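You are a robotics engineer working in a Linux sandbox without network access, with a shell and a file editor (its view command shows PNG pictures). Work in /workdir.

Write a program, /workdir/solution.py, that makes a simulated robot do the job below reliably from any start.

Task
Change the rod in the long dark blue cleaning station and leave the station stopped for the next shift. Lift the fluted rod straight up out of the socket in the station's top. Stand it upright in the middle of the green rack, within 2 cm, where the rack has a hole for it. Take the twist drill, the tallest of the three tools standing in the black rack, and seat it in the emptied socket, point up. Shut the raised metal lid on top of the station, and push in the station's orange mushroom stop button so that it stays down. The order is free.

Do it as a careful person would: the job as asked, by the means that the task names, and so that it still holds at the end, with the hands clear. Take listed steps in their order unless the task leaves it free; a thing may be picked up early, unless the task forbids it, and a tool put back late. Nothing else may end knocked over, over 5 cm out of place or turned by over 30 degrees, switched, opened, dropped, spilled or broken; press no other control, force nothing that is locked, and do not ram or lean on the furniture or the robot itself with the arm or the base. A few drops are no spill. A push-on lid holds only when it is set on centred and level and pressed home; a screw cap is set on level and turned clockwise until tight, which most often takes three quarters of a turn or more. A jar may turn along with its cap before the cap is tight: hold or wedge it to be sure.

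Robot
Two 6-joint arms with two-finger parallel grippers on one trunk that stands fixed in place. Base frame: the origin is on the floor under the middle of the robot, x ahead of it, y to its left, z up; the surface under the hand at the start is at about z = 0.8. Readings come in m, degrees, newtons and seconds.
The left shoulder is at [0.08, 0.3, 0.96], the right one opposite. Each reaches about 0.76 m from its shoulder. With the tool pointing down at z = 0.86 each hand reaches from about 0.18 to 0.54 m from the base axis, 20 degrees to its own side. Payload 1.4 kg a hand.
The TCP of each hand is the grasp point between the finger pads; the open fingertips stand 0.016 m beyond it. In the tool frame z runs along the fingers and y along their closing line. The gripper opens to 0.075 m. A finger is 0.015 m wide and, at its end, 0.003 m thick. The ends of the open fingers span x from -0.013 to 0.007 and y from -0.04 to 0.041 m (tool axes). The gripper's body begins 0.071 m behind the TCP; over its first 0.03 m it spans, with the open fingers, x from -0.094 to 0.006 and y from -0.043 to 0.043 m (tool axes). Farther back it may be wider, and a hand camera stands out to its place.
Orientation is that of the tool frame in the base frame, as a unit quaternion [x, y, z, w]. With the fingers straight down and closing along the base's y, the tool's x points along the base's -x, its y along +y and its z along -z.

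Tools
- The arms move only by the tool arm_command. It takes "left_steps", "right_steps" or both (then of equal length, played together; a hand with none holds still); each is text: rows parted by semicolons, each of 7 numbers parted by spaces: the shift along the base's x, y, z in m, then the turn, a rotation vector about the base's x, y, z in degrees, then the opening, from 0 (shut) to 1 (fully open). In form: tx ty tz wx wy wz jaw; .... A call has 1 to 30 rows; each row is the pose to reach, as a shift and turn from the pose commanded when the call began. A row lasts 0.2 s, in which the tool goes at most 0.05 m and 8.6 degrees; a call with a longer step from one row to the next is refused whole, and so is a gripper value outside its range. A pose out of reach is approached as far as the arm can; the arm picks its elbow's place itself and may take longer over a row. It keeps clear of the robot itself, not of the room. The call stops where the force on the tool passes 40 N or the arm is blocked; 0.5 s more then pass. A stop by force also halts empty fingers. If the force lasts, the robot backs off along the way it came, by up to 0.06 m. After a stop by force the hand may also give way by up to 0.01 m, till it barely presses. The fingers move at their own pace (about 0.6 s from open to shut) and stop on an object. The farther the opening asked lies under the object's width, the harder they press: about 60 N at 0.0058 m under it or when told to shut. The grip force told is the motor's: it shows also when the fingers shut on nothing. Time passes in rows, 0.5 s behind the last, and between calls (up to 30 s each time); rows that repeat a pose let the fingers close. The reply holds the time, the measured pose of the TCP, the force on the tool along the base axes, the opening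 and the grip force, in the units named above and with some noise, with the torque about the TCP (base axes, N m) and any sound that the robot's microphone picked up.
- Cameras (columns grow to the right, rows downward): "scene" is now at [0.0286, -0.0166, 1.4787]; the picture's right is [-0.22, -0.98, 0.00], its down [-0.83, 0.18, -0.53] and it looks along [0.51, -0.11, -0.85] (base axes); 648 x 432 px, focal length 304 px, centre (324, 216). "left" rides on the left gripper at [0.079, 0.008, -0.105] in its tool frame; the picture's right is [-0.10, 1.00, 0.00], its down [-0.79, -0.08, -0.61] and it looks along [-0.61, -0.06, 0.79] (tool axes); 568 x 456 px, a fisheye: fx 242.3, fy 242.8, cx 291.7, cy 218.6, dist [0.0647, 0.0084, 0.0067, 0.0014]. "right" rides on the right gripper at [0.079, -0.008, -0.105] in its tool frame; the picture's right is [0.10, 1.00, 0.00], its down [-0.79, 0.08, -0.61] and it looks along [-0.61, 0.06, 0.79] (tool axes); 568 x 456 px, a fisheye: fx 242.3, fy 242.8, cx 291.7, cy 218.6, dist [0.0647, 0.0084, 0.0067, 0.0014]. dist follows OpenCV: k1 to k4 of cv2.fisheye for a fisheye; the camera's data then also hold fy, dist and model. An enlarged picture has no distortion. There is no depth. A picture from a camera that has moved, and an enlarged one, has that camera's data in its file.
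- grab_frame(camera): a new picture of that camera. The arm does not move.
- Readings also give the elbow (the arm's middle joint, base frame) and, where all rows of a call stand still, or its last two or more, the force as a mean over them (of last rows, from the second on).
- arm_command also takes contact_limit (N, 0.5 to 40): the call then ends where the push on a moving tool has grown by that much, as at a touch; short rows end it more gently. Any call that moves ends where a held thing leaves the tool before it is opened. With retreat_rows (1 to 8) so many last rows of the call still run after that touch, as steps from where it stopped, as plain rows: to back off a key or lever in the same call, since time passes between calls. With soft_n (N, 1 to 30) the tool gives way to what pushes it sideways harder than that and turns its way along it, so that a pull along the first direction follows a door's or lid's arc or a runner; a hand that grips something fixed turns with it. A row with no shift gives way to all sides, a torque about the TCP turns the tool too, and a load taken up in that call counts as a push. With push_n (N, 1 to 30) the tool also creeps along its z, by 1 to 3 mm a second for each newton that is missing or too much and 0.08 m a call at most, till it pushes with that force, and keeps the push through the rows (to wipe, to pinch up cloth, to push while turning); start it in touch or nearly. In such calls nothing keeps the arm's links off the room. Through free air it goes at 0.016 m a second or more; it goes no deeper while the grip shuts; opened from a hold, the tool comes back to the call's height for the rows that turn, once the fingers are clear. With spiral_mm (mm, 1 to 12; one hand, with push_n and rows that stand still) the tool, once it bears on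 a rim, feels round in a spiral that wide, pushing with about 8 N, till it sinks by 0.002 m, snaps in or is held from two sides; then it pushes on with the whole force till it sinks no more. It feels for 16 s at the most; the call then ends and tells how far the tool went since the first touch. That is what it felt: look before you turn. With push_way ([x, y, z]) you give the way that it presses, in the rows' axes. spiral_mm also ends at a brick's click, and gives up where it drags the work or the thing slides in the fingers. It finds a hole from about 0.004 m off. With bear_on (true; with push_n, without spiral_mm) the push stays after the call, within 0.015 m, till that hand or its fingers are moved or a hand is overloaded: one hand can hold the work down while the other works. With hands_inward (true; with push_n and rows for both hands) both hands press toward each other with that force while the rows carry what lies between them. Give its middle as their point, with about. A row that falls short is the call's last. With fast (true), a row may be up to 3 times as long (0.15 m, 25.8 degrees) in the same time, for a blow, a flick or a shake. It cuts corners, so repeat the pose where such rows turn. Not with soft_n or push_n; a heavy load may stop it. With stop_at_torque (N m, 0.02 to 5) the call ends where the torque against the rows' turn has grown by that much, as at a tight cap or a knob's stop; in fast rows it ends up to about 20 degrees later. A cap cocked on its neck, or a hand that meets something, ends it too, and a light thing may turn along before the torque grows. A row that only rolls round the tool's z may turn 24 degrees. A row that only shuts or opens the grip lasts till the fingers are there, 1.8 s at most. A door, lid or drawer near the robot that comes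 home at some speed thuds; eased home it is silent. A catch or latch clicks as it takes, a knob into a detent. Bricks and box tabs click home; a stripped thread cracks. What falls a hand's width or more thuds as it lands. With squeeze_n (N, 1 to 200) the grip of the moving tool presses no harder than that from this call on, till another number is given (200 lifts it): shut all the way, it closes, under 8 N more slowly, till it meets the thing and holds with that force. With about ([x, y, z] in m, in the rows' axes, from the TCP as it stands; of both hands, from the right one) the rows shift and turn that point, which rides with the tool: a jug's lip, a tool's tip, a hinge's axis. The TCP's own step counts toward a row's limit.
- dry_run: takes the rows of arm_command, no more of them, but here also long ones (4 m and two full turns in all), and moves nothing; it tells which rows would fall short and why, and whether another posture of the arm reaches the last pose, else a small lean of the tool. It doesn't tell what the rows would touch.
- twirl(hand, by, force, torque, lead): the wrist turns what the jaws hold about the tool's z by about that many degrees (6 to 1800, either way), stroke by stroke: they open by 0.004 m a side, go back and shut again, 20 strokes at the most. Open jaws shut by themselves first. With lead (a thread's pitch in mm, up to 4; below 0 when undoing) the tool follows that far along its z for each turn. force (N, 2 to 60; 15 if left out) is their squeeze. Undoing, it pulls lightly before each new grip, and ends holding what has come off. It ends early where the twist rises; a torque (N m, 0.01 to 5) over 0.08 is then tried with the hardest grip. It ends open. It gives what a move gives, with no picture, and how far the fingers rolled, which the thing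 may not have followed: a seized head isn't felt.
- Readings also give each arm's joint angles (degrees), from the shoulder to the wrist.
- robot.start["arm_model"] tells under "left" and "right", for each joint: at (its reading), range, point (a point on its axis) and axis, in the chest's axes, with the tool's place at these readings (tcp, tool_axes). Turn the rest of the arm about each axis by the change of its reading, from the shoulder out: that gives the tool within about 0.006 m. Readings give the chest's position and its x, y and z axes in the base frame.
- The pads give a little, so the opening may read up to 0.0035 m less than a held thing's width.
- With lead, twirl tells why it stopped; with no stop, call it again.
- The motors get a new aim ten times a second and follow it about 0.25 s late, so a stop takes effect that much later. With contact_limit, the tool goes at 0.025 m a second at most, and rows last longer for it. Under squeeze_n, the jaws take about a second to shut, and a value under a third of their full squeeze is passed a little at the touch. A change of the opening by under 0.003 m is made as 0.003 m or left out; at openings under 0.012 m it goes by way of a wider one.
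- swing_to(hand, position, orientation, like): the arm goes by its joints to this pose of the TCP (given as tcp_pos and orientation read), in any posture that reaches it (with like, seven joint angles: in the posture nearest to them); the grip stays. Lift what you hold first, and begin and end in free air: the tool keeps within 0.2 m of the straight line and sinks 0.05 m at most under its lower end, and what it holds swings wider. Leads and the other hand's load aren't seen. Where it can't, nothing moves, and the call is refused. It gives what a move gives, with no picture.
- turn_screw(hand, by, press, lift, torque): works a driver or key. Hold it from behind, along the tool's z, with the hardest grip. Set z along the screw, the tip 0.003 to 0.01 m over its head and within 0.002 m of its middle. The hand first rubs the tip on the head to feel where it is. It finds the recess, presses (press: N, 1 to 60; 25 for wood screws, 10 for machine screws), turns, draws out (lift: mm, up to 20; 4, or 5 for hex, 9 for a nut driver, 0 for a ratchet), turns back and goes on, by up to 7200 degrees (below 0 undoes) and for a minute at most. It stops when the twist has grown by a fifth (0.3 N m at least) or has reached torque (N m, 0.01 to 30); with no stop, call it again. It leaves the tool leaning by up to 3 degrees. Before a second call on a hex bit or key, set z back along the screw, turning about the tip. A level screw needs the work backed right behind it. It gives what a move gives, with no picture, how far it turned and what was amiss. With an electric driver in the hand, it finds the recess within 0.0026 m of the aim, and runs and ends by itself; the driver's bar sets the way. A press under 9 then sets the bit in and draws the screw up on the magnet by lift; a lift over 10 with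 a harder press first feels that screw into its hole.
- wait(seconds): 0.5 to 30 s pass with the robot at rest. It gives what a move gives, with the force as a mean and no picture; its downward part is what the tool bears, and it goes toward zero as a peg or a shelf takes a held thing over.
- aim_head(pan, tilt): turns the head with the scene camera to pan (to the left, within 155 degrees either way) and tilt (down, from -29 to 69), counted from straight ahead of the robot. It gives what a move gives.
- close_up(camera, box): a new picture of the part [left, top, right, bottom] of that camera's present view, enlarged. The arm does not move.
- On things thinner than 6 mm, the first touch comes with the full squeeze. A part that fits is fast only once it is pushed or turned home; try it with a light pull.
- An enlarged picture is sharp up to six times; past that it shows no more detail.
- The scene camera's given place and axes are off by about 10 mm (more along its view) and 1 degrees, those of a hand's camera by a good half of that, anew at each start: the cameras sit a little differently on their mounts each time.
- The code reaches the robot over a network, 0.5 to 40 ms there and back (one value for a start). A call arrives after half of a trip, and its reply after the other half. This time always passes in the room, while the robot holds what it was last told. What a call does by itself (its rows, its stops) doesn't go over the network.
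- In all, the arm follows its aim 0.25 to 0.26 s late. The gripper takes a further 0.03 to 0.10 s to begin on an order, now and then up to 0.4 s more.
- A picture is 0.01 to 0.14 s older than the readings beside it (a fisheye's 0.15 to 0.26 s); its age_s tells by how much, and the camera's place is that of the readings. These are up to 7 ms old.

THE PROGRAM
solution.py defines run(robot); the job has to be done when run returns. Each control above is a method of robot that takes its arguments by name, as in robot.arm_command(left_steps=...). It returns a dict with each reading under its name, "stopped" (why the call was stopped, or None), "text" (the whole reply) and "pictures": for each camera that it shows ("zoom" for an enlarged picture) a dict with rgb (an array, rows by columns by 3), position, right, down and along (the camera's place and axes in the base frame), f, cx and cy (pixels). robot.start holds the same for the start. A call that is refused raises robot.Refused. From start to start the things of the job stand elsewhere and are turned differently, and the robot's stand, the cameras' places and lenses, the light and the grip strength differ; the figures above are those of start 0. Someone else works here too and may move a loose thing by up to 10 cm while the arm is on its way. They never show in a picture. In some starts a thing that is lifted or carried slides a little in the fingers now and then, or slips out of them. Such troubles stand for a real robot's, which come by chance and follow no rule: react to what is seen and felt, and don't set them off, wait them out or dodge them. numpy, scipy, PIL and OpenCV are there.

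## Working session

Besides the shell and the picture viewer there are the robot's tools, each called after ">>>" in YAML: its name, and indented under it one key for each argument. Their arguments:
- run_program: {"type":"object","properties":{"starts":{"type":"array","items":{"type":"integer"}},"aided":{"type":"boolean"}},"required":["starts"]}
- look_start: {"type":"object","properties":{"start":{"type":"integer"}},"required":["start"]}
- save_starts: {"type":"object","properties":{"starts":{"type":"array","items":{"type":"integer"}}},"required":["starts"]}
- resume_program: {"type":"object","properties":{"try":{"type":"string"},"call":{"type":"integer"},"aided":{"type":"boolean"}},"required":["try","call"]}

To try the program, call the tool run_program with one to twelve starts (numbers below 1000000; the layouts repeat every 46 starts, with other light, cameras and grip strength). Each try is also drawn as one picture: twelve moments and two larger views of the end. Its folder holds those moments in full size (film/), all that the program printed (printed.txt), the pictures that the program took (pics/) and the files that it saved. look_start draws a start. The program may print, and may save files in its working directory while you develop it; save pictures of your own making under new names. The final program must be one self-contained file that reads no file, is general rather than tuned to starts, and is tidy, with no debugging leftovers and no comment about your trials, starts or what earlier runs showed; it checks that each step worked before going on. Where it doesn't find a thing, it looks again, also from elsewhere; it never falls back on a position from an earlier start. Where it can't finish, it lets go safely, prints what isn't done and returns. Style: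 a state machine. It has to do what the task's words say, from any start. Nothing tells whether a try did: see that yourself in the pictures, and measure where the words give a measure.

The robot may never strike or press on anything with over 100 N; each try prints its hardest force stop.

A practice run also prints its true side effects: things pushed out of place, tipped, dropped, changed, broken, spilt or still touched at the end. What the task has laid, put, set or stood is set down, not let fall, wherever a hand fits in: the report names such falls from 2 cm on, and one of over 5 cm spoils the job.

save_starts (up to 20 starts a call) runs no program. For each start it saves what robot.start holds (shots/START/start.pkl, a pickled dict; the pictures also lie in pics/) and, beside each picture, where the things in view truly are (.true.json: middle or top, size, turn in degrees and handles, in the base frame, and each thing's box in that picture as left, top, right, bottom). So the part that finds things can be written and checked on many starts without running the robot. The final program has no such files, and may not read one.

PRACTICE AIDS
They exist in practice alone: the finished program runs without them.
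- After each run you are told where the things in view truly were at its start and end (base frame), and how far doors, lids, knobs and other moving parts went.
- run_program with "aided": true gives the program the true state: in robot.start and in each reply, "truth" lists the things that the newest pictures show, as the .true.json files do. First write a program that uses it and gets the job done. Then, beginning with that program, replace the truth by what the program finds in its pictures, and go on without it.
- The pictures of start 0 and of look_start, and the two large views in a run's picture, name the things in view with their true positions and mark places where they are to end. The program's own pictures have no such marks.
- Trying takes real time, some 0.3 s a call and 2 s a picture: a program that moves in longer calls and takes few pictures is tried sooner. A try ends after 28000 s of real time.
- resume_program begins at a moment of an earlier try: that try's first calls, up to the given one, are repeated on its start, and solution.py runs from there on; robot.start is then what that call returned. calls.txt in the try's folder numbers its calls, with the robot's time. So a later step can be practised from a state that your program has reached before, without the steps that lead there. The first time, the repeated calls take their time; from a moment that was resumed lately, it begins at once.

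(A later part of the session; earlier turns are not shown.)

```bash
cd /workdir; cat src/p5_job.py
```

```text
class Job:
    """The state machine. Each state is a method that checks its own work and gives the next state."""

    def __init__(self, robot):
        self.rig = Rig(robot)
        self.arms = [Arm(self.rig, 'left'), Arm(self.rig, 'right')]
        self.worker = None
        self.green, self.black, self.socket = Rack('green rack', 3, True), Rack('black rack', 4, False), Socket()
        self.button = None
        self.rod, self.drill = Piece('rod', 0.1), Piece('drill', 0.089)
        self.piece, self.held = None, None
        self.before, self.ways, self.fluted = None, [], 0.0
        self.sought, self.missed, self.pinched = [], [], []
        self.agenda = [self.begin, self.survey, self.press_button, self.inspect, self.shut_lid,
                       self.choose_rod, self.choose_drill, self.finish]
        self.done, self.failures, self.steps = set(), collections.Counter(), 0

    # ---- getting about ----

    def nearer(self, point):
        return self.arms[int(point[1] < 0)]

    def blocks(self, but=None):
        """What the hands must keep clear of, but for the tool in one hole."""
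        found = [block(Frame([0, 0, 0]), [0, -2, 0], [2, 2, TABLE + 0.016]),
                 block(Frame([0, 0, 0]), [-1, -0.45, 0], [0.17, 0.45, 0.89]),
                 block(self.button, [-0.025, -0.05, 0], [0.15, 0.05, CAP_HEIGHT])]
        if 'lid' not in self.done:
            found.append(block(self.socket.frame, [-0.02, -0.07, 0], [0.065, -0.02, 0.145]))
        for holder in (self.green, self.black, self.socket):
            found.append(block(holder.frame, [*holder.low, -0.1], [*holder.high, 0]))
            found += [block(Hole(holder, index).mouth(), [-ROD_RADIUS] * 2 + [0], [ROD_RADIUS] * 2 + [height])
                      for index, height in holder.tools.items() if Hole(holder, index) != but]
        return found

    def ground(self, point):
        """The height of the surface under a point."""
        for holder in (self.socket, self.green, self.black):
            local = holder.frame.local(point)[:2]
            if (holder.low < local).all() and (local < holder.high).all():
                return holder.frame(np.r_[local, 0])[2]
        return (self.green.frame.origin[2] + self.black.frame.origin[2]) / 2 + TABLE - RACK_TOP

    def balls(self, arm):
        """The balls that cover a hand and what it holds."""
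        if not self.held or arm is not self.worker:
            return HAND_BALLS
        return np.vstack([HAND_BALLS, np.c_[self.held(np.linspace(0, self.piece.length * UP, 6)), np.full(6, 0.008)]])

    def travel(self, arm, goal):
        """Takes an arm to these joint angles over the things on the bench, by the shortest way that is clear."""
        if not arm.aim_known:
            arm.anchor(arm.aim)
        if is_parked(arm):
            arm.swing(folded(goal[0]))
        start, blocks, balls = arm.joints(), self.blocks(), self.balls(arm)

        def gap(stops):
            return min(clearance(arm.tool(a + (b - a) * part), blocks, balls)
                       for a, b in zip([start] + stops, stops) for part in np.linspace(0, 1, 16))

        enough = min(0.035, *(clearance(arm.tool(q), blocks, balls) - 0.002 for q in (start, goal)))
        ways = [[goal]] + [[raised(start, by), raised(goal, by), goal] for by in (12, 25)]
        arm.swing(*max(ways, key=lambda stops: min(gap(stops), enough)))

    def park(self, arm):
        if not is_parked(arm):
            self.travel(arm, folded(arm.joints()[0]))
            arm.swing(parked(arm.side))

    def view_from(self, arm, point, stands):
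        """Goes to the first stand (heading, pitch, way back, height) that the arm reaches with ease."""
        for heading, pitch, back, height in stands:
            tool = Frame(point - back * level(heading) + height * UP, facing(heading, pitch))
            if arm.leeway(tool) > 4:
                self.travel(arm, arm.reach(tool))
                self.rig.call('wait', seconds=0.5)
                return
        raise Trouble(f'the {arm.name} hand cannot get a view of {np.round(point, 2)}')

    def withdraw(self):
        """Lifts each hand that is near something straight off it."""
        for arm in self.arms:
            for _ in range(8):
                if not self.button or clearance(arm.tool(), self.blocks(), self.balls(arm)) > 0.025:
                    break
                with contextlib.suppress(Trouble):
                    arm.line(arm.lifted(0.015), step=0.004)

    # ---- looking ----

    def search(self, rack):
        """Finds a rack with the head, sweeping the bench."""
        for tilt_by, x in ((0, 0.36), (6, 0.45), (-6, 0.28)):
            for y in sorted((0.0, 0.3, -0.3, 0.6, -0.6), key=lambda y: abs(y - rack.frame.origin[1])):
                near = Frame([x, y, RACK_TOP], rack.frame.axes)
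                view = self.rig.head(np.degrees(np.arctan2(y, x)), min(62 - 25 * abs(y) + tilt_by, 68))
                view = self.rig.picture('scene', view.box(near(circle(16) * 0.24), 120))
                frame = rack.find(view, near, 0.26, 0.15, FROM_HEAD)
                if frame:
                    view = self.rig.picture('scene', self.rig.picture('scene').box(frame(rack.holes * 2.4), 110))
                    frame = rack.refine(view, frame, (0.004, 0.004, 0.01), FROM_HEAD)
                if frame:
                    rack.frame, rack.overview = frame, (view, frame)
                    return
        raise Trouble(f'the {rack.name} was not found')

    def sight_rack(self, rack):
        """Looks at a rack from above with the hand's camera. Gives the picture and the rack's frame in it."""
        arm = self.worker
        for attempt, back in enumerate((0.03, 0.1, 0.03, 0.06)):
            if attempt == 2:
                self.park(arm)
                self.search(rack)
            middle = rack.frame.origin
            heading = bearing(arm.side, middle) + (0, 20, -20)[self.failures.total() % 3]
            self.view_from(arm, middle, [(heading, pitch, back + more, 0.145 + back / 2) for pitch, more in (
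                (62, 0.01), (70, 0), (80, 0), (90, 0), (52, 0.05), (44, 0.09), (36, 0.15))])
            frame = rack.find(arm.look(), rack.frame, 0.19, 0.4, LOOSE)
            if frame:
                view = arm.look(frame(rack.holes * 1.5) + np.array([0, 0.08])[:, None, None] * UP)
                frame = rack.refine(view, frame, (0.003, 0.003, 0.006), LOOSE, whole=True)
            if frame:
                print('DBG sighted', rack.name, np.round(1000 * (frame.origin - rack.frame.origin)))
                rack.frame = frame
                return view, frame
        raise Trouble(f'the {rack.name} is not where it was seen')

    def sight_station(self, arm, near, finder, size):
        """Finds the socket's ring or the button's disc with the hand's camera."""
        heading = bearing(arm.side, near.origin)
        for aside, height in ((0.035, 0.14), (-0.035, 0.12), (0.0, 0.16)):
            self.view_from(arm, near.origin + arm.side * aside * level(heading + 90),
                           [(heading, pitch, back, height) for back in (0.11, 0.14, 0.17) for pitch in (35, 28)])
            first = finder(arm.look(near(circle(8) * 0.1)), near, 0.08, LOOSE)
            frame = first and finder(arm.look(first(circle(8) * size)), first, 0.01, LOOSE)
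            if frame and np.linalg.norm(frame.origin - first.origin) < 0.009:
                return frame
        raise Trouble('a part of the station is not where it was expected')

    def scan(self):
        """Looks at the whole bench with the head, with both arms out of the way."""
        for arm in self.arms:
            self.park(arm)
        middle = Frame([0.59, self.socket.frame.origin[1] - 0.1, TABLE]) if self.before is None else self.before.frame
        wide = self.rig.head(np.degrees(np.arctan2(middle.origin[1], 0.55)), 52)
        corners = np.array([[x, y, 0] for x in (-0.21, 0.21) for y in (-0.19, 0.19)])
        tiles = [wide.box(middle(corners + [x, y, 0]), 100) for x in (-0.2, 0.2) for y in (-0.36, 0, 0.36)]
        return Scan([self.rig.picture('scene', box) for box in tiles], middle, (0.4, 0.54))

    def sight(self, holder):
        if holder is self.socket:
            holder.frame = self.sight_station(self.worker, self.button * Frame(BUTTON_TO_SOCKET), holder.find, 0.03)
        else:
            self.sight_rack(holder)

    def track(self, holder, must=True):
        """Follows the socket or a rack from close by. Gives the picture, or None if it was not made out."""
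        near = holder.frame
        around = near(holder.holes[:, None] + circle(8) * 0.022)
        view = self.worker.look(np.vstack([*around, near(0.02 * UP)]))
        for reach in ((0.004, 0.007, 0.003), (0.014, 0.012, 0.012), (0.028, 0.02, 0.028))[:2 + must]:
            frame = holder.refine(view, near, reach, TIGHT if holder is self.socket else LOOSE)
            if frame:
                holder.frame = frame
                return view
        if must:
            raise Trouble(f'the {holder.name} was lost from view')
        return None

    # ---- handling rods ----

    def holding(self):
        return 0.005 < self.worker.width() < 0.013

    def check_hold(self):
        if not self.holding():
            raise Trouble('the fingers hold nothing')

    def plan_grasp(self, hole):
        """The heading and the grasp for the piece in a hole, such that it can be set into its goal as well."""
        arm, piece, blocks, plans = self.worker, self.piece, self.blocks(hole), []
        for pitch, ahead in itertools.product(np.arange(25, 12, -2.5), (0.0, 0.005)):
            held = grasp(piece.length, pitch, ahead)
            (here, heading), (there, _) = (h.best_heading(arm, held, blocks) for h in (hole, piece.goal))
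            plans.append((min(here, there, 8) + 0.1 * pitch - 300 * ahead, heading, held))
        _, heading, held = max(plans, key=lambda plan: plan[0])
        print('DBG plan', np.round([p[0] for p in plans], 1), round(heading - bearing(arm.side, hole.mouth().origin)))
        return heading, held

    def take(self, hole):
        """Lifts the piece straight out of a hole."""
        arm, depth = self.worker, hole.holder.depth
        arm.grip(hole.holder.opening)
        for _ in range(2):
            heading, held = self.plan_grasp(hole)
            self.travel(arm, arm.reach(hole.hover(arm, held, heading, 0.055)))
            over = max(0.016, self.piece.length - depth + 0.018 - held.local(np.zeros(3))[2])
            arm.arrive(hole.lookout(arm, held, heading, over, over - 0.014))
            self.track(hole.holder)
            if arm.leeway(hole.pose(held, heading, 0.006)) > 4:
                break
        arm.line(hole.pose(held, heading, 0.0), step=0.008)
        arm.steer(held, hole.mouth(heading) * Frame(-0.008 * UP))
        self.track(hole.holder, must=False)
        bottom = hole.mouth(heading) * Frame(-depth * UP)
        for gain in GAINS:
            arm.steer(held, bottom, gain)
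            foot = bottom.inverse() * arm.tool() * held
            print('DBG pick', np.round(1000 * foot.origin, 1), np.round(np.degrees(foot.up[:2]), 1))
            if np.abs(foot.origin / [0.0025, 0.002, 0.003]).max() < 1 and np.abs(foot.up[:2]).max() < 0.035:
                break
        arm.grip(0.0)
        if not self.holding():
            arm.grip(hole.holder.opening)
            raise Trouble(f'the fingers missed the {self.piece.name}')
        found = arm.tool().inverse() * bottom
        self.held = Frame(found.origin * [1, 0, 1], align(held.up, unit(found.up * [1, 0, 1])) @ held.axes)
        print('DBG held', arm.width(), np.round(1000 * found.origin, 1), np.round(found.up, 3))
        hole.holder.tools.pop(hole.index, None)
        self.piece.seated = False
        arm.bear(ROD_WEIGHT)
        for _ in range(6):
            height = self.foot(hole, heading).origin[2]
            print('DBG lift', np.round(1000 * self.foot(hole, heading).origin, 1))
            if height > 0.003:
                break
            arm.line(arm.tool().shifted(min(0.008 - height, 0.012) * hole.mouth().up), step=0.004)
        arm.line(hole.hover(arm, self.held, heading, 0.06))
        self.check_hold()

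    def foot(self, hole, heading):
        """The frame of the held rod's foot, as seen from a hole's mouth."""
        return hole.mouth(heading).inverse() * self.worker.tool() * self.held

    def look_at_foot(self, slides):
        """A close picture of where the held rod's foot may be, with the camera's place in the tool frame."""
        arm = self.worker
        view = arm.look((arm.tool() * self.held)(np.outer([-max(slides) - 0.012, 0.018 - min(slides)], UP)))
        return view.carried(arm.tool().inverse())

    def measure_held(self, views, slides, swing):
        """Tells how the rod now sits in the fingers, if it has slid by one of these lengths and swung so far."""
        feet = [Silhouette(views, self.held, -slide - 0.011, -slide + 0.016).foot() for slide in slides]
        feet = [(score - 30 * np.linalg.norm(place), place) for score, place in feet
                if score and np.linalg.norm(place[:2]) < swing]
        print('DBG slid', [(round(s, 2), np.round(1000 * p, 1).tolist()) for s, p in feet])
        if feet:
            _, place = max(feet, key=lambda foot: foot[0])
            up = unit(self.held.local(np.zeros(3))[2] * UP - place)
            self.held = self.held * Frame(place, align(UP, up))
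        return bool(feet)

    def come_over(self, hole):
        """Brings the held rod over a hole and measures how it has slid in the fingers. Gives the heading."""
        arm = self.worker
        for measured in range(3):
            planned = self.held
            score, heading = hole.best_heading(arm, planned, self.blocks())
            print('DBG put', round(score, 1), round(heading - bearing(arm.side, hole.mouth().origin)))
            if measured and score < -8:
                raise Trouble(f'the {hole.holder.name} is out of reach with this grasp')
            self.travel(arm, arm.reach(hole.hover(arm, planned, heading, 0.065) * Frame([0, 0.014, 0])))
            views = [self.look_at_foot(SLIDES)]
            for height, aside in ((0.055, -0.014), (0.045, 0.0)):
                arm.line(hole.hover(arm, planned, heading, height) * Frame([0, aside, 0]), step=0.012)
                views.append(self.look_at_foot(SLIDES))
            self.measure_held(views, SLIDES, 0.03)
            arm.arrive(hole.lookout(arm, self.held, heading, 0.022, 0.012), step=0.01)
            self.check_hold()
            self.track(hole.holder)
            if (self.measure_held([self.look_at_foot(SLIDES)], SLIDES, 0.014)
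                    and self.held.up @ planned.up > np.cos(0.07) and score > -8):
                break
            arm.line(arm.lifted(0.03))
        return heading

    def find_mouth(self, hole, heading, aim):
        """Steers the held rod's foot to just over a place in a hole's mouth and lowers it. Tells whether it went in."""
< truncated lines 280-455 >
... final, plans = grasp(length, 16, shallow(16)), []
        spots = np.argwhere(room[::24, ::24] > 0.04) * 24
        for spot, heading in itertools.product(spots, range(0, 360, 20)):
            cells = spot + np.outer([-0.5, 0.5], level(heading)[:2]) * length / Scan.cell
            free = ndimage.map_coordinates(room, cells.T, order=0).min()
            middle = self.before.places[tuple(spot)] + self.head_error()
            middle[2] = self.ground(middle) + ROD_RADIUS
            ends = middle + np.outer([-0.5, 0.5], level(heading)) * length
            if free < 0.032 or setter.leeway(lying(*ends) * final.inverse()) < -40:
                continue
            again = ease(setter, lying(*ends) * final.inverse(), blocks, 0.036)
            for rise in np.arange(-3, 4) * 0.015:
                tool = lying(*(ends + np.outer(np.maximum([rise, -rise], 0), UP))) * self.held.inverse()
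                score = ease(arm, tool, blocks, 0.02)
                plans.append((score + 3 * min(score, 0) + again - 80 * abs(rise) + 100 * min(free, 0.08), tool))
        if not plans:
            raise Trouble('there is no room on the table')
        score, tool = max(plans, key=lambda plan: plan[0])
        print('DBG lay', round(score, 1), np.round((tool * self.held)([[0, 0, 0], [0, 0, length]]), 3).tolist(), np.round(np.degrees(solve(arm.side, tool)[0])))
        return tool

    def let_go(self):
        """Lowers the held piece onto what is under it, and opens the fingers."""
        arm = self.worker
        lowest = arm.tool()(np.vstack([self.held(np.outer([0, self.piece.length], UP)), TIP]))
        drop = min(point[2] - ROD_RADIUS - self.ground(point) for point in lowest)
        down = arm.tool().shifted(-drop * UP)
        arm.line(down.shifted(min(drop, 0.012) * UP), step=0.012)
        arm.line(down.shifted(-0.006 * UP), step=0.004)
        arm.bear(0.0)
        arm.grip(0.016)
        self.held = None
        arm.grip(0.03)
        arm.line(arm.lifted(0.05), step=0.008)

    # ---- the states ----

    def next_part(self):
        self.failures.clear()
        self.steps = 0
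        return self.agenda.pop(0)

    def begin(self):
        for arm in self.arms:
            arm.grip(FULL_OPENING)
            arm.swing(arm.joints() + np.radians([0, -12, -10, 5, 0, 0]))
            arm.anchor(np.radians([40 * arm.side, -20, 100, -15, 0, 0]))
            arm.find_camera()
            arm.swing(folded(0.7 * arm.side), parked(arm.side))
        return self.next_part

    def survey(self):
        for pan, tilt in ((0, 48), (-25, 45), (25, 45), (-50, 40), (0, 30)):
            view = self.rig.head(pan, tilt)
            button = find_button(view, Frame([0.7, 0, STATION_TOP]), (0.3, 0.8), FROM_HEAD)
            if button:
                break
        else:
            raise Trouble('the stop button was not found')
        place = view.meet(view.project(button.origin), Frame(STATION_TOP * UP)) + STATION_TOP * UP
        self.button = Frame(place, spin(2, station_turn(view, place)))
        self.socket.frame = self.button * Frame(BUTTON_TO_SOCKET)
        self.socket.tools[0] = self.rod.length - self.socket.depth
        for rack, beside in ((self.green, 0.05), (self.black, -0.15)):
            rack.frame = Frame([0.35, self.socket.frame.origin[1] + beside, RACK_TOP])
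        for rack in (self.green, self.black):
            self.search(rack)
        self.worker = self.nearer(self.socket.frame.origin)
        return self.next_part

    def press_button(self):
        arm = self.nearer(self.button.origin)
        arm.grip(0.0)
        disc = arm.learn(self.sight_station(arm, self.button, find_button, 0.065), STATION_TOP)
        heading = bearing(arm.side, disc.origin)

        def over(height):
            return Frame(disc(height * UP), facing(heading, pitch)) * Frame(-TIP)

        for pitch in (40, 35, 30, 25, 20, 15):
            if arm.leeway(over(0.06)) > 8:
                break
        arm.line(over(CAP_HEIGHT + 0.025))
        view = arm.look(disc(circle(8) * 0.06))
        disc = find_button(view, disc, 0.01, LOOSE) or disc
        print('DBG cap before', cap_height(view, disc), pitch)
        self.rig.sounds.clear()
        arm.line(over(CAP_HEIGHT - 0.002), step=0.006)
        for force in range(4 + 3 * self.failures.total(), 21, 2):
            if arm.bear(-force, TIP, rows=4) or self.rig.heard('click'):
                break
        print('DBG force', force, self.rig.sounds, disc.local(arm.tool()(TIP)))
        arm.bear(0.0, rows=4)
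        arm.swing(arm.reach(over(CAP_HEIGHT + 0.025)))
        view = arm.look(disc(circle(8) * 0.06))
        disc = find_button(view, disc, 0.01, LOOSE)
        down = self.rig.heard('click') or (disc and cap_height(view, disc) < CAP_HEIGHT - 0.7 * CAP_TRAVEL)
        print('DBG cap after', disc and cap_height(view, disc))
        arm.line(arm.tool().shifted(0.04 * UP - 0.1 * level(heading)))
        if not down:
            raise Trouble('the stop button did not stay down')
        self.done.add('button')
        if arm is not self.worker:
            self.park(arm)
        return self.next_part

    def inspect(self):
        """Tells what stands in the racks, and which tool is the drill."""
        if self.failures['inspect']:
            self.park(self.worker)
        for rack in (self.green, self.black):
            if self.failures['inspect']:
                self.search(rack)
            close = self.sight_rack(rack)
            rack.measure_tools([rack.overview, close])
            rack.frame = self.worker.learn(rack.frame, RACK_TOP)
            print('DBG tools', rack.name, {k: round(float(v), 3) for k, v in rack.tools.items()})
        heights = sorted(self.black.tools.values())
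        if len(heights) != 3 and self.failures['inspect'] < 2:
            raise Trouble('the three tools in the black rack were not told apart')
        if len(heights) < 2 or heights[-1] - heights[-2] < 0.007:
            raise Trouble('no tool in the black rack is plainly the tallest')
        self.drill.home = Hole(self.black, max(self.black.tools, key=self.black.tools.get))
        return self.next_part

    def shut_lid(self):
        arm = self.worker
        arm.grip(0.0)
        self.sight(self.socket)
        self.socket.frame = arm.learn(self.socket.frame, STATION_TOP)

        def at(x, y, z):
            """The fingertips at a place by the socket, or as near as the arm is long."""
            place = self.socket.frame([x, y, z])
            tool = Frame(place, facing(bearing(arm.side, place), 8)) * Frame(-TIP)
            return tool * Frame(min(arm.spare(tool) - 0.002, 0) * UP)

        arm.line(at(-0.09, -0.005, 0.085))
        self.rig.sounds.clear()
        arm.line(at(-0.04, -0.005, 0.106))
        arm.line(at(-0.002, -0.012, 0.106), step=0.01)
        for y, z in ((-0.065, 0.1), (-0.095, 0.088), (-0.11, 0.08), (-0.12, 0.072), (-0.13, 0.066)):
            arm.line(at(-0.002, y, z), step=0.008)
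            print('DBG lid', y, self.rig.sounds)
            if self.rig.heard('click'):
                break
        arm.line(at(-0.06, -0.06, 0.11))
        if not self.rig.heard('click'):
            raise Trouble('the lid did not fall shut')
        self.done.add('lid')
        return self.next_part

    def choose_rod(self):
        self.piece = self.rod
        self.rod.hole = self.rod.home = Hole(self.socket, 0)
        self.rod.goal = Hole(self.green, 4)
        self.before = self.scan()
        return self.take_piece

    def choose_drill(self):
        if 'rod' not in self.done or not self.drill.home:
            return self.next_part
        self.piece = self.drill
        self.drill.hole, self.drill.goal = self.drill.home, Hole(self.socket, 0)
        self.worker, self.before = self.nearer(self.socket.frame.origin), self.scan()
        self.sight(self.black)
        return self.take_piece

    def take_piece(self):
        self.take(self.piece.hole)
        return self.set_piece

    def set_piece(self):
        goal = self.piece.goal
        if goal.holder is not self.socket or self.failures:
            self.sight(goal.holder)
        self.piece.hole = goal
        self.put(goal)
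        return self.find_piece

    def put_back(self):
        """Returns the piece to where it came from, for a fresh grasp."""
        self.sight(self.piece.home.holder)
        self.piece.hole = self.piece.home
        self.put(self.piece.home)
        return self.find_piece

    def find_piece(self):
        """Looks whether the piece stands where it was last worked at, or nearby. Unless seated, it is taken anew."""
        piece, last = self.piece, self.piece.hole
        holder = last.holder
        holder.tools[last.index] = piece.length - holder.depth
        self.sight(holder)
        del holder.tools[last.index]
        hole = last if piece.seated and self.stands_at(last.mouth()) else self.locate(holder)
        piece.seated = piece.seated and hole == last and not hole.beside
        if not hole or (hole.beside and self.failures.total() % 4 == 3):
            return self.seek_piece
        piece.hole, holder.tools[hole.index] = hole, piece.length - holder.depth
        if hole != piece.goal or not piece.seated:
            return self.take_piece
        self.done.add(piece.name)
        return self.next_part

    def seek_piece(self):
        """Looks with the head where the piece has got to. What the head cannot see is left to a hand's camera."""
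        self.worker = self.nearer(self.socket.frame.origin)
        scan, error = self.scan(), self.head_error()
        wide, eye = self.rig.picture('scene'), scan.eye + error
        leads = [(-0.1 * repeats(ends, self.sought), [(0.0, ends)], 0.0) for ends in self.hiding_places(eye)]
        for ends in scan.new_bars(self.before):
            ways = self.ways_to_lie(eye, ends - scan.eye)
            print('DBG new', np.round(ends, 3).tolist(), len(ways), self.is_standing_tool(eye, ends - scan.eye))
            if ways and not self.is_standing_tool(eye, ends - scan.eye):
                doubt, likeliest = ways[0]
                view = self.rig.picture('scene', wide.box(ends[:, None] + circle(8) * 0.03, 70))
                score, _, fluted = fit_bar(view.carried(Frame(error)), likeliest, 0.008)
                print('DBG ways', round(score, 3), round(fluted, 2), repeats(likeliest, self.sought), [(round(1000 * d), np.round(e, 3).tolist()) for d, e in ways[:2]])
                leads.append((score - 4 * doubt - 0.04 * repeats(likeliest, self.sought), ways, fluted))
        score, self.ways, self.fluted = max(leads, key=lambda lead: lead[0])
        if score < -0.15:
            raise Trouble(f'the {self.piece.name} was not found on the bench')
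        return self.fetch_piece

    def fetch_piece(self):
        """Picks the piece up from where it lies."""
        ways, fluted = self.ways, self.fluted
        self.sought.append(ways[0][1])
        plan = self.plan_fetch(ways[0][1][::1 if fluted > 0 else -1], self.arms)
        arm = self.worker = plan.arm
        for rise, reach in ((0.08, 0.04), (0.04, 0.02)):
            ends, more = self.sight_bar(plan, ways, rise, reach)
            ways, fluted = [(0.0, ends)], fluted + more / 2
            plan = self.plan_fetch(ends[::1 if fluted > 0 else -1], [arm])
        arm.grip(plan.opening)
        self.travel(arm, arm.reach(arm.drawn_in(plan.tool.shifted(0.04 * UP))))
        arm.arrive(arm.drawn_in(plan.tool.shifted(0.018 * UP)), step=0.008)
        arm.line(plan.tool.shifted(-0.01 * UP), step=0.004)
        for _ in range(2):
            print('DBG touch', np.round(1000 * (arm.tool().origin - plan.tool.origin), 1))
            if arm.tool().origin[2] > plan.tool.origin[2] - 0.003:
                arm.lower(0.008)
        print('DBG touch', np.round(1000 * (arm.tool().origin - plan.tool.origin), 1))
        if arm.tool().origin[2] < plan.tool.origin[2] + 0.01:
            arm.shut_slowly()
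        print('DBG pinch', arm.width(), np.round(1000 * (arm.tool().origin - plan.tool.origin), 1))
        if not self.holding() or arm.width() > 2 * ROD_RADIUS + 0.0004:
            self.missed.append(ends)
            self.pinched.append(plan.tool(TIP))
            arm.grip(min(arm.width() + 0.006, FULL_OPENING))
            arm.swing(arm.reach(arm.lifted(0.02)))
            raise Trouble(f'the fingers missed the {self.piece.name}')
        self.held, arm.load, arm.bearer = plan.held, ROD_WEIGHT, np.zeros(3)
        self.sought, self.missed, self.pinched = [], [], []
        arm.swing(arm.reach(arm.lifted(0.015)))
        arm.line(arm.lifted(0.06), step=0.012)
        self.check_hold()
        return self.set_piece if plan.final else self.lay_piece

    def lay_piece(self):
        """Lays the piece on the table, for a fresh grasp."""
        arm = self.worker
        if self.failures['lay_piece'] < 2:
            tool = self.plan_lay()
            self.travel(arm, arm.reach(arm.drawn_in(tool.shifted(0.05 * UP))))
            arm.arrive(tool.shifted(0.025 * UP), step=0.01)
        self.let_go()
        return self.seek_piece

    def finish(self):
        for arm in self.arms:
            self.park(arm)
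        return None

    def after_trouble(self, state):
        """The state to go on with: the same once more, a way round the trouble, or the next part of the job."""
        self.failures[state.__name__] += 1
        if self.held and not self.holding():
            self.held, self.worker.load = None, 0.0
        self.withdraw()
        if state in (self.begin, self.survey, self.finish):
            return state if self.failures.total() < 3 else None
        if state in (self.press_button, self.inspect, self.shut_lid, self.choose_drill):
            return state if self.failures.total() < 4 else self.next_part
        if self.held and state in (self.take_piece, self.set_piece):
            return self.put_back if state == self.set_piece and self.failures['set_piece'] % 2 == 0 else self.set_piece
        if self.held:
            return self.lay_piece
        return self.seek_piece if state in (self.fetch_piece, self.lay_piece) else self.find_piece

    def step(self, state):
        """Runs a state and gives the next one. A part of the job that takes too many is given up."""
        self.steps += 1
        if self.steps > (44 if self.held else 36):
            return self.next_part()
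        try:
            return state()
        except Trouble as trouble:
            print(f'{state.__name__}: {trouble}')
            return self.after_trouble(state)


def run(robot):
    job = Job(robot)
    state = job.next_part
    while state:
        print('DBG state', state.__name__)
        state = job.step(state)
    for part, left in (('button', 'the stop button is not pressed'), ('lid', 'the lid is not shut'),
                       ('rod', 'the rod is not in the green rack'), ('drill', 'the drill is not in the socket')):
        if part not in job.done:
            print(f'Not done: {left}.')
```

```bash
cd /workdir; sed -n 278,460p src/p5_job.py
```

```text
    def find_mouth(self, hole, heading, aim):
        """Steers the held rod's foot to just over a place in a hole's mouth and lowers it. Tells whether it went in."""
        arm = self.worker
        for step, gain in enumerate(GAINS):
            mouth = hole.mouth(heading)
            descent = jacobian(arm.side, arm.joints(), mouth.origin)[:3] @ arm.dip() @ mouth.axes
            arm.steer(self.held, mouth * Frame(aim - (0.005 if step else 0.009) * descent), gain)
            self.check_hold()
            self.track(hole.holder)
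            if not step:
                self.measure_held([self.look_at_foot(SLIDES[:2])], SLIDES[:2], 0.011)
            foot = self.foot(hole, heading)
            height = foot.origin[2]
            off = foot.origin + max(height, 0) * descent - aim
            print('DBG seek', np.round(1000 * off[:2], 1), np.round(1000 * height, 1), np.round(np.degrees(foot.up[:2]), 1))
            on_aim = np.linalg.norm(off[:2]) < 0.001 and np.abs(foot.up[:2]).max() < 0.05
            if height < -0.0025 or (on_aim and height < 0.01):
                break
        above = arm.aim
        for push in (0.0035, 0.004, 0.006, 0.007):
            arm.lower(np.clip(height, 0, 0.012) + push, SWAY * (height < 0.0005))
            self.track(hole.holder, must=False)
            before, (*off, height) = height, self.foot(hole, heading).origin
            print('DBG down', np.round(1000 * self.foot(hole, heading).origin, 1))
            if height < -0.003:
                return True
            if (np.abs(off - aim[:2]) > [0.003, 0.0025]).any() or height > max(before - 0.001, 0.003):
                break
        arm.approach(above)
        return False

    def sink(self, hole, heading):
        """Takes the rod's foot down to the bottom of the hole that it is in."""
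        arm, stalls, before = self.worker, 0, np.inf
        arm.lower(np.clip(self.foot(hole, heading).origin[2] + 0.009, 0, 0.005))
        while True:
            left = hole.holder.depth + self.foot(hole, heading).origin[2]
            stalls, before = stalls + (left > before - 0.0015), left
            print('DBG seat', np.round(1000 * self.foot(hole, heading).origin, 1))
            if left < 0.002 or stalls > 1:
                break
            arm.line(arm.tool().shifted(-min(left, 0.005) * hole.mouth().up), step=0.004)
        arm.bear(-2.0)
        left = hole.holder.depth + self.foot(hole, heading).origin[2]
        print('DBG pushed', np.round(1000 * self.foot(hole, heading).origin, 1))
        arm.bear(0.0)
        if left > 0.009:
            raise Trouble(f'the {self.piece.name} does not go down in the {hole.holder.name}')

    def put(self, hole):
        """Sets the held piece down to the bottom of a hole, lets go and lifts the hand off it."""
        arm = self.worker
        arm.bear(ROD_WEIGHT, rows=1)
        heading = self.come_over(hole)
        if not any(self.find_mouth(hole, heading, np.array([beyond, 0, 0])) for beyond in AIMS):
            raise Trouble(f'the hole of the {hole.holder.name} was not found')
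        self.sink(hole, heading)
        arm.grip(hole.holder.opening)
        held, self.held, self.piece.seated = self.held, None, True
        hole.holder.tools[hole.index] = self.piece.length - hole.holder.depth
        arm.swing(arm.reach(arm.lifted(0.02)))
        arm.line(hole.hover(arm, held, heading, 0.055))

    def stands_at(self, mouth):
        """Whether a rod stands at a frame. It is looked for where it would rise in front of a hole's far rim."""
        view = self.worker.look(mouth([[0, 0, 0], [0, 0, 0.03]]))
        eye = mouth.local(view.camera.origin)
        low = BORE * eye[2] / np.hypot(*eye[:2])
        return low < 0.035 and Silhouette([view], mouth, low, low + 0.013).stands()

    # ---- picking up a rod that has fallen ----

    def locate(self, holder):
        """The hole of a holder in or beside which the piece stands, or None."""
        view = self.track(holder).without(np.reshape(self.standing_tools(), (-1, 3)), 0.008)
        free = [index for index in range(len(holder.holes)) if index not in holder.tools]
        for place in find_feet(view, holder.frame, holder.holes.max(0)[:2] + 1.2 * holder.rim + 0.015)[:3]:
            index = min(free, key=lambda index: np.linalg.norm(place - holder.holes[index]))
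            off = place - holder.holes[index]
            print('DBG foot at', index, np.round(1000 * off, 1))
            if self.stands_at(holder.frame * Frame(place)):
                return Hole(holder, index, tuple(off[:2]) if np.linalg.norm(off) > 0.004 else ())
        return None

    def head_error(self):
        """The shift from where the head sees the racks to where the working hand sees them."""
        return np.mean([rack.frame.origin - rack.overview[1].origin for rack in (self.green, self.black)], 0)

    def ways_to_lie(self, eye, rays):
        """The ways in which the piece could lie or lean with its ends on two rays, the likeliest first."""
        ways = []
        floors = [self.ground(point) for point in (np.zeros(3), self.green.frame.origin, self.socket.frame.origin)]
        for floor, rise in itertools.product(floors, np.arange(-8, 9) * 0.12 * self.piece.length):
            heights = floor + ROD_RADIUS + np.maximum([rise, -rise], 0)
            ends = eye + rays * ((heights - eye[2]) / rays[:, 2])[:, None]
            middle, length = ends.mean(0), np.linalg.norm(ends[1] - ends[0])
            rests = ends[heights.argmin()] if rise else middle
            unseen = self.piece.length + 0.003 - length
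            doubt = abs(unseen) + 0.006 if rise else max(-unseen, min(unseen, 0.005 + unseen / 5))
            if abs(self.ground(rests) - floor) < 0.015 and self.ground(middle) < middle[2] + 0.004:
                ways.append((doubt, middle + (ends - middle) * self.piece.length / length))
        ways.sort(key=lambda way: way[0])
        return [way for way in ways if way[0] < ways[0][0] + 0.014][:6]

    def hiding_places(self, eye):
        """The ends of the piece if it lay along one of those sides of the racks that hide it from an eye."""
        for rack, heading in itertools.product((self.green, self.black), range(0, 360, 90)):
            out = rack.frame.axes @ level(heading)
            if out @ (rack.frame.origin - eye) > 0.18:
                middle = rack.frame.origin + out * (abs(level(heading)[:2] @ rack.high) + 0.01)
                middle[2] = self.ground(middle) + ROD_RADIUS
                yield middle + np.outer([-0.5, 0.5], np.cross(UP, out)) * self.piece.length

    def standing_tools(self):
        """Points along each of the tools that are known to stand in the holes."""
        return [Hole(holder, index).mouth()(np.linspace(0, height * UP, 12))
                for holder in (self.green, self.black, self.socket) for index, height in holder.tools.items()]

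    def is_standing_tool(self, eye, rays):
        """Whether two rays both pass by one standing tool."""
        return any(np.linalg.norm(np.cross(axis[:, None] - eye, unit(rays)), axis=-1).min(0).max() < 0.014
                   for axis in self.standing_tools())

    def plan_fetch(self, ends, arms):
        """The best way to pick up the piece that lies from foot to tip, shunning where it was pinched in vain."""
        length, blocks, setter = self.piece.length, self.blocks(), self.nearer(self.socket.frame.origin)
        slope = abs(ends[0, 2] - ends[1, 2]) / length
        widest = 15 + 150 * slope ** 4
        flip = Frame(length * UP, spin(0, np.pi))
        holds = [(pinch(pitch, shallow(pitch), height) * end, -abs(height / length - 0.5) * 4 + pitch / 40, False)
                 for pitch in (20, 0, -15, -30, -45, -55, -62, -70) for end in (Frame(np.zeros(3)), flip)
                 for height in np.linspace(0.018, length - 0.018, 5)]
        for pitch in (25, 20, 16, 12.5) if slope < 0.08 and setter in arms else ():
            held = grasp(length, pitch, shallow(pitch))
            there = self.piece.goal.best_heading(setter, held, blocks)[0]
            holds += [(held, 5 + min(there, 8) / 2, True)] if there > -2 else []
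        plans = []
        for held, worth, final in holds:
            grip = lying(*ends)(held.local(TIP)[2] * UP)
            worth -= 3 * sum(np.linalg.norm(grip - place) < 0.014 for place in self.pinched)
            for arm, askew, roll in itertools.product([setter] if final else arms, (0, 12, -12, 24, -24, 38, -38),
                                                      np.linspace(-widest, widest, 3 + 2 * int(5 * slope))):
                bar = lying(*(grip + (ends - grip) @ spin(2, np.radians(askew)).T))
                tool = bar * Frame(np.zeros(3), spin(2, np.radians(roll))) * held.inverse()
                opening = 0.036 + 0.03 * np.tan(np.radians(abs(askew)))
                score = ease(arm, tool, blocks, opening)
                score += 3 * min(score, 0) + worth - 3 * abs(roll) / widest - 4 * (arm is not setter)
                score -= abs(askew) / 8 / max(-tool.up[2], 0.2) ** 2
                plans.append(Fetch(score, arm, tool, held, opening, final and self.ground(grip) > grip[2] - 0.01))
        plan = max(plans, key=lambda plan: plan.score)
        print('DBG fetch', round(plan.score, 1), plan.arm.name, plan.final, np.round(plan.tool.origin, 3), np.round(plan.held.origin * 1000),
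              np.round(plan.held.up, 2), round(plan.opening, 3), np.round(np.degrees(solve(plan.arm.side, plan.tool)[0])))
        if plan.score < -40:
            raise Trouble(f'the {self.piece.name} lies out of reach')
        return plan

    def sight_bar(self, plan, ways, rise, reach):
        """Looks at the lying piece from over a planned grasp. Gives its ends, and how fluted the second one is."""
        arm = plan.arm
        rise = max(rise, rise + 0.04 + ways[0][1][:, 2].max() - plan.tool(HAND_BALLS[0, :3])[2])
        self.travel(arm, arm.reach(arm.drawn_in(plan.tool.shifted(rise * UP))))
        arm.grip(FULL_OPENING)
        view = arm.look(np.vstack([ends[:, None] + circle(8) * (reach + 0.01) for _, ends in ways]))
        view = view.without(np.reshape(self.standing_tools(), (-1, 3)), 0.009)
        fits = [(doubt, *fit_bar(view, ends, reach)) for doubt, ends in ways]
        print('DBG bars', [(round(1000 * d), round(float(s), 3), round(1000 * (e[1, 2] - e[0, 2])), round(float(f), 2)) for d, s, e, f in fits])
        _, score, ends, fluted = max(fits, key=lambda fit: fit[1] - 3 * fit[0] - 0.02 * repeats(fit[2], self.missed))
        print('DBG bar', np.round(ends, 3).tolist())
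        if score < 0.175:
            raise Trouble(f'the {self.piece.name} was not made out where it lies')
        return ends, fluted

    def plan_lay(self):
        """The tool's pose for laying the held piece on the bare table, where it can be taken by the proper end."""
        arm, setter = self.worker, self.nearer(self.socket.frame.origin)
        length, blocks = self.piece.length, self.blocks()
        room = self.before.room(self.socket.frame([*self.socket.low, 0])[0] - 0.02)
        final, plans = grasp(length, 16, shallow(16)), []
        spots = np.argwhere(room[::24, ::24] > 0.04) * 24
        for spot, heading in itertools.product(spots, range(0, 360, 20)):
            cells = spot + np.outer([-0.5, 0.5], level(heading)[:2]) * length / Scan.cell
            free = ndimage.map_coordinates(room, cells.T, order=0).min()
            middle = self.before.places[tuple(spot)] + self.head_error()
```

```bash
cd /workdir; cat src/p4_plan.py; cat dev/inject_stand.py; cat dev/wrapper.py; cat dev/short.sh
```

```text
ROD_WEIGHT = 1.0
GAINS = (1.0, 1.0, 0.7, 0.5, 0.5, 0.5, 0.5)
SLIDES = (0.0, 0.011, 0.022, 0.033, -0.011)
AIMS = np.array([-0.7, -0.7, -2.0, 0.3, -3.2, 1.5, -1.3, -0.7]) / 1000
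SWAY = np.radians(1.0)
TIP = FINGERTIPS.mean(0)

# Balls (x, y, z, radius in the tool frame) that cover the camera, its stalk, the gripper and the fingers.
HAND_BALLS = np.array([[0.085, 0, -0.113, 0.015], [0.06, 0, -0.11, 0.012], [0.035, 0, -0.11, 0.012],
                       *([-0.005, y, -0.085, 0.02] for y in (-0.045, -0.015, 0.015, 0.045)),
                       *([x, y, -0.086, 0.018] for x in (-0.045, -0.078) for y in (-0.025, 0.0, 0.025)),
                       *([-0.005, y, -0.045, 0.014] for y in (-0.025, 0.025)),
                       *([-0.002, y, z, 0.009] for y in (-0.015, 0.015) for z in (-0.018, 0.007)),
                       [-0.044, 0, -0.13, 0.05], [-0.044, 0, -0.19, 0.04]])


def pinch(pitch, ahead, height):
    """The frame of a rod's foot in the tool frame, when fingers of this pitch hold it so high and ahead of the TCP."""
    axes = facing(0, pitch).T
    return Frame(ahead * UP - height * axes[:, 2], axes)


def grasp(length, pitch, ahead):
    """The pinch for working at holes: so far below the rod's top as leaves the camera room over the bench."""
    hang = -pinch(pitch, ahead, 0.0).local(HAND_BALLS[0, :3])[2]
    return pinch(pitch, ahead, np.clip(hang + 0.0255, 0.06, length - 0.012))


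def lying(foot, tip):
    """The frame of a rod that lies or leans: at its foot, with z along it and x downward."""
    along = unit(tip - foot)
    aside = unit(np.cross(UP, along))
    return Frame(foot, np.array([np.cross(aside, along), aside, along]).T)


def repeats(ends, earlier):
    """How many of the earlier rods lay at the same place as this one."""
    return sum(np.linalg.norm((other - ends).mean(0)) < 0.012 for other in earlier)


def shallow(pitch):
    """How far ahead of the TCP the fingers meet a rod that lies on what their tips touch."""
    return TIP[2] + (0.007 * abs(np.sin(np.radians(pitch))) - ROD_RADIUS) / np.cos(np.radians(pitch))


def ease(arm, tool, blocks, opening):
    """How easily an arm holds a pose with the fingertips on the ground: under zero where it gets tight."""
    room = arm.leeway(tool) - 2
    if room < -6:
        return room
    fingers = np.array([[0, y * (opening + 0.004), z, 0.006] for y in (-0.5, 0.5) for z in (-0.02, -0.005, 0.01)])
    return min(room, 10, 1000 * clearance(tool, blocks, HAND_BALLS[HAND_BALLS[:, 2] < -0.03]),
               1000 * clearance(tool.shifted(0.026 * UP), blocks, fingers))


def headed(frame, heading):
    """The frame with the same place and up, and its x along a heading."""
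    return Frame(frame.origin, align(UP, frame.up) @ spin(2, np.radians(heading)))


def folded(swivel):
    return np.r_[swivel, np.radians([-20, 115, 50, 0, 0])]


def parked(side):
    """The joint angles at which an arm hides nothing of the bench from the head."""
    return np.radians([105 * side, 10, 90, 70, 0, 0])


def is_parked(arm):
    return np.abs(arm.joints() - parked(arm.side)).max() < 0.2


def raised(q, degrees):
    """Joint angles with the hand lifted: by the elbow as long as that stays well bent, else by the shoulder."""
    lift = np.radians(degrees)
    elbow = np.clip(q[2] - np.radians(42), 0, lift)
    shoulder = 0.9 * lift - 0.6 * elbow
    return np.clip(q + [0, -shoulder, -elbow, shoulder + elbow - lift / 2, 0, 0], JOINT_LOW + 0.08, JOINT_HIGH - 0.08)


def block(frame, low, high):
    return frame, np.array(low), np.array(high)


def clearance(tool, blocks, balls=HAND_BALLS):
    """The least distance from the balls on the tool to the blocks."""
    centres = tool(balls[:, :3])
    gaps = [np.linalg.norm(np.maximum(np.maximum(low - frame.local(centres), frame.local(centres) - high), 0), axis=1)
            for frame, low, high in blocks]
    return (np.min(gaps, 0) - balls[:, 3]).min()


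@dataclasses.dataclass
class Hole:
    """One hole of a rack, or the socket; or a place beside it, worked at like a hole with its bottom there."""

    holder: object
    index: int
    beside: tuple = dataclasses.field(default=(), compare=False)

    def mouth(self, heading=0.0):
        frame, shift = self.holder.frame, (*self.beside, self.holder.depth) if self.beside else 0.0
        return headed(Frame(frame(self.holder.holes[self.index] + shift), frame.axes), heading)

    def pose(self, held, heading, height, back=0.0):
        """The tool's pose with a held rod's foot at a height over the mouth."""
        return self.mouth(heading) * Frame([-back, 0, height]) * held.inverse()

    def hover(self, arm, held, heading, height):
        """The tool's pose over the hole, as far as the arm is long."""
        return arm.drawn_in(self.pose(held, heading, height))

    def lookout(self, arm, held, heading, height, lowest):
        """The tool's pose close over the hole, gone back and down till the camera has the hole in view."""
        rim = self.holder.frame(self.holder.holes[self.index] + circle(8) * (self.holder.rim + 0.002))
        for back in np.arange(0, 0.06, 0.003):
            tool = arm.drawn_in(self.pose(held, heading, max(height - 0.6 * back, lowest), back))
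            if arm.would_see(tool, rim):
                break
        return tool

    def best_heading(self, arm, held, blocks):
        """The best heading for working a rod at this hole, after its score: under zero where it gets tight."""
        best = (-np.inf, 0.0)
        others = [self.holder.frame(self.holder.holes[index]) for index in self.holder.tools if index != self.index]
        for heading in bearing(arm.side, self.mouth().origin) + np.arange(-125, 126, 2.5):
            tools = [self.pose(held, heading, height) for height in (0.006, -self.holder.depth)]
            room = min(*(arm.leeway(tool) - 2 for tool in tools), arm.leeway(self.hover(arm, held, heading, 0.065)) + 4)
            if room < -12:
                best = max(best, (room, heading))
                continue
            tools.append(self.lookout(arm, held, heading, 0.022, 0.012))
            gap = min(clearance(tool, blocks) for tool in tools)
            score = min(room, 1000 * gap, 10) + min(gap, 0.04) * 50 - abs(solve(arm.side, tools[0])[0][4])
            for ahead, beside, _ in map(self.mouth(heading).local, others):
                score -= max(0.0, 1 - abs(beside) / 0.022) * (8 if ahead < 0 else 3)
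            best = max(best, (score, heading))
        return best


@dataclasses.dataclass
class Piece:
    """A rod that has to go from its home into another hole.

    Its hole is the one where it was last worked at. It is seated if the hand has set it down there.
    """

    name: str
    length: float
    home: Hole = None
    goal: Hole = None
    hole: Hole = None
    seated: bool = False


@dataclasses.dataclass
class Fetch:
    """A way to pick up a lying rod. It is final if the rod can go into its hole in this grasp."""

    score: float
    arm: Arm
    tool: Frame
    held: Frame
    opening: float
    final: bool
# practice only: stands the piece on a top beside a hole, or lets it fall into one
_init,_put=Job.__init__,Job.put
def _i(s,robot):
    _init(s,robot);s.rng=np.random.default_rng(int(robot.start['pictures']['scene']['rgb'].sum())%100000+SALT);s.count=collections.Counter()
def _p(j,hole):
    k=j.count[j.piece.name];j.count[j.piece.name]+=1
    if k>1:return _put(j,hole)
    hole=(j.piece.home,j.piece.goal)[k];j.piece.hole=hole;arm=j.worker;j.sight(hole.holder)
    arm.bear(ROD_WEIGHT,rows=1);heading=j.come_over(hole)
    off=level(j.rng.uniform(0,360))*j.rng.uniform(0.008,0.02);h=Hole(hole.holder,hole.index,tuple(off[:2]))
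    arm.arrive(arm.drawn_in(h.pose(j.held,heading,-hole.holder.depth+0.012)),step=0.008)
    arm.steer(j.held,h.mouth(heading)*Frame((0.004-hole.holder.depth)*UP))
    arm.bear(-1.0);arm.bear(0.0);arm.grip(0.016);arm.grip(0.036);j.held=None
    print('DBG INJECTED',j.piece.name,hole.holder.name,np.round(1000*off))
    arm.swing(arm.reach(arm.lifted(0.02)));arm.line(arm.lifted(0.05));arm.grip(0.0)
    raise Trouble('injected stand')
Job.__init__,Job.put=_i,_p
SALT=1
import sys; sys.path.insert(0,'/workdir/dev')
from harness import *
import traceback, builtins
P=module()
def run(robot):
    robot=Logger(robot);out=open('dbg.txt','w');src=source()
    extra=open('/workdir/dev/inject.py').read() if os.path.exists('/workdir/dev/inject.py') else ''
    exec(extra,P.__dict__);open('prog.py','w').write(src+'\n\n'+extra)
    def pr(*a):
        builtins.print(len(robot.log),*a,file=out,flush=True)
        if not str(a[0]).startswith('DBG'):builtins.print(*a)
    P.print=pr
    try: P.run(robot)
    except Exception as e: traceback.print_exc(file=out);out.flush();print('EXC',repr(e))
    finally: robot.save()
#!/bin/bash
# short.sh run : the states and troubles of a try
grep -E "DBG (state|INJ|fetch|pinch|lay|ways)|^[0-9]+ [a-zA-Z_]+:|Not done|Error|Traceback" /workdir/runs/$1/dbg.txt | awk '$1>=75 || !/^[0-9]/' | sed 's/DBG //; s/state //' | cut -c1-${2:-60} | tr '\n' ';' | sed 's/;/; /g'; echo
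```

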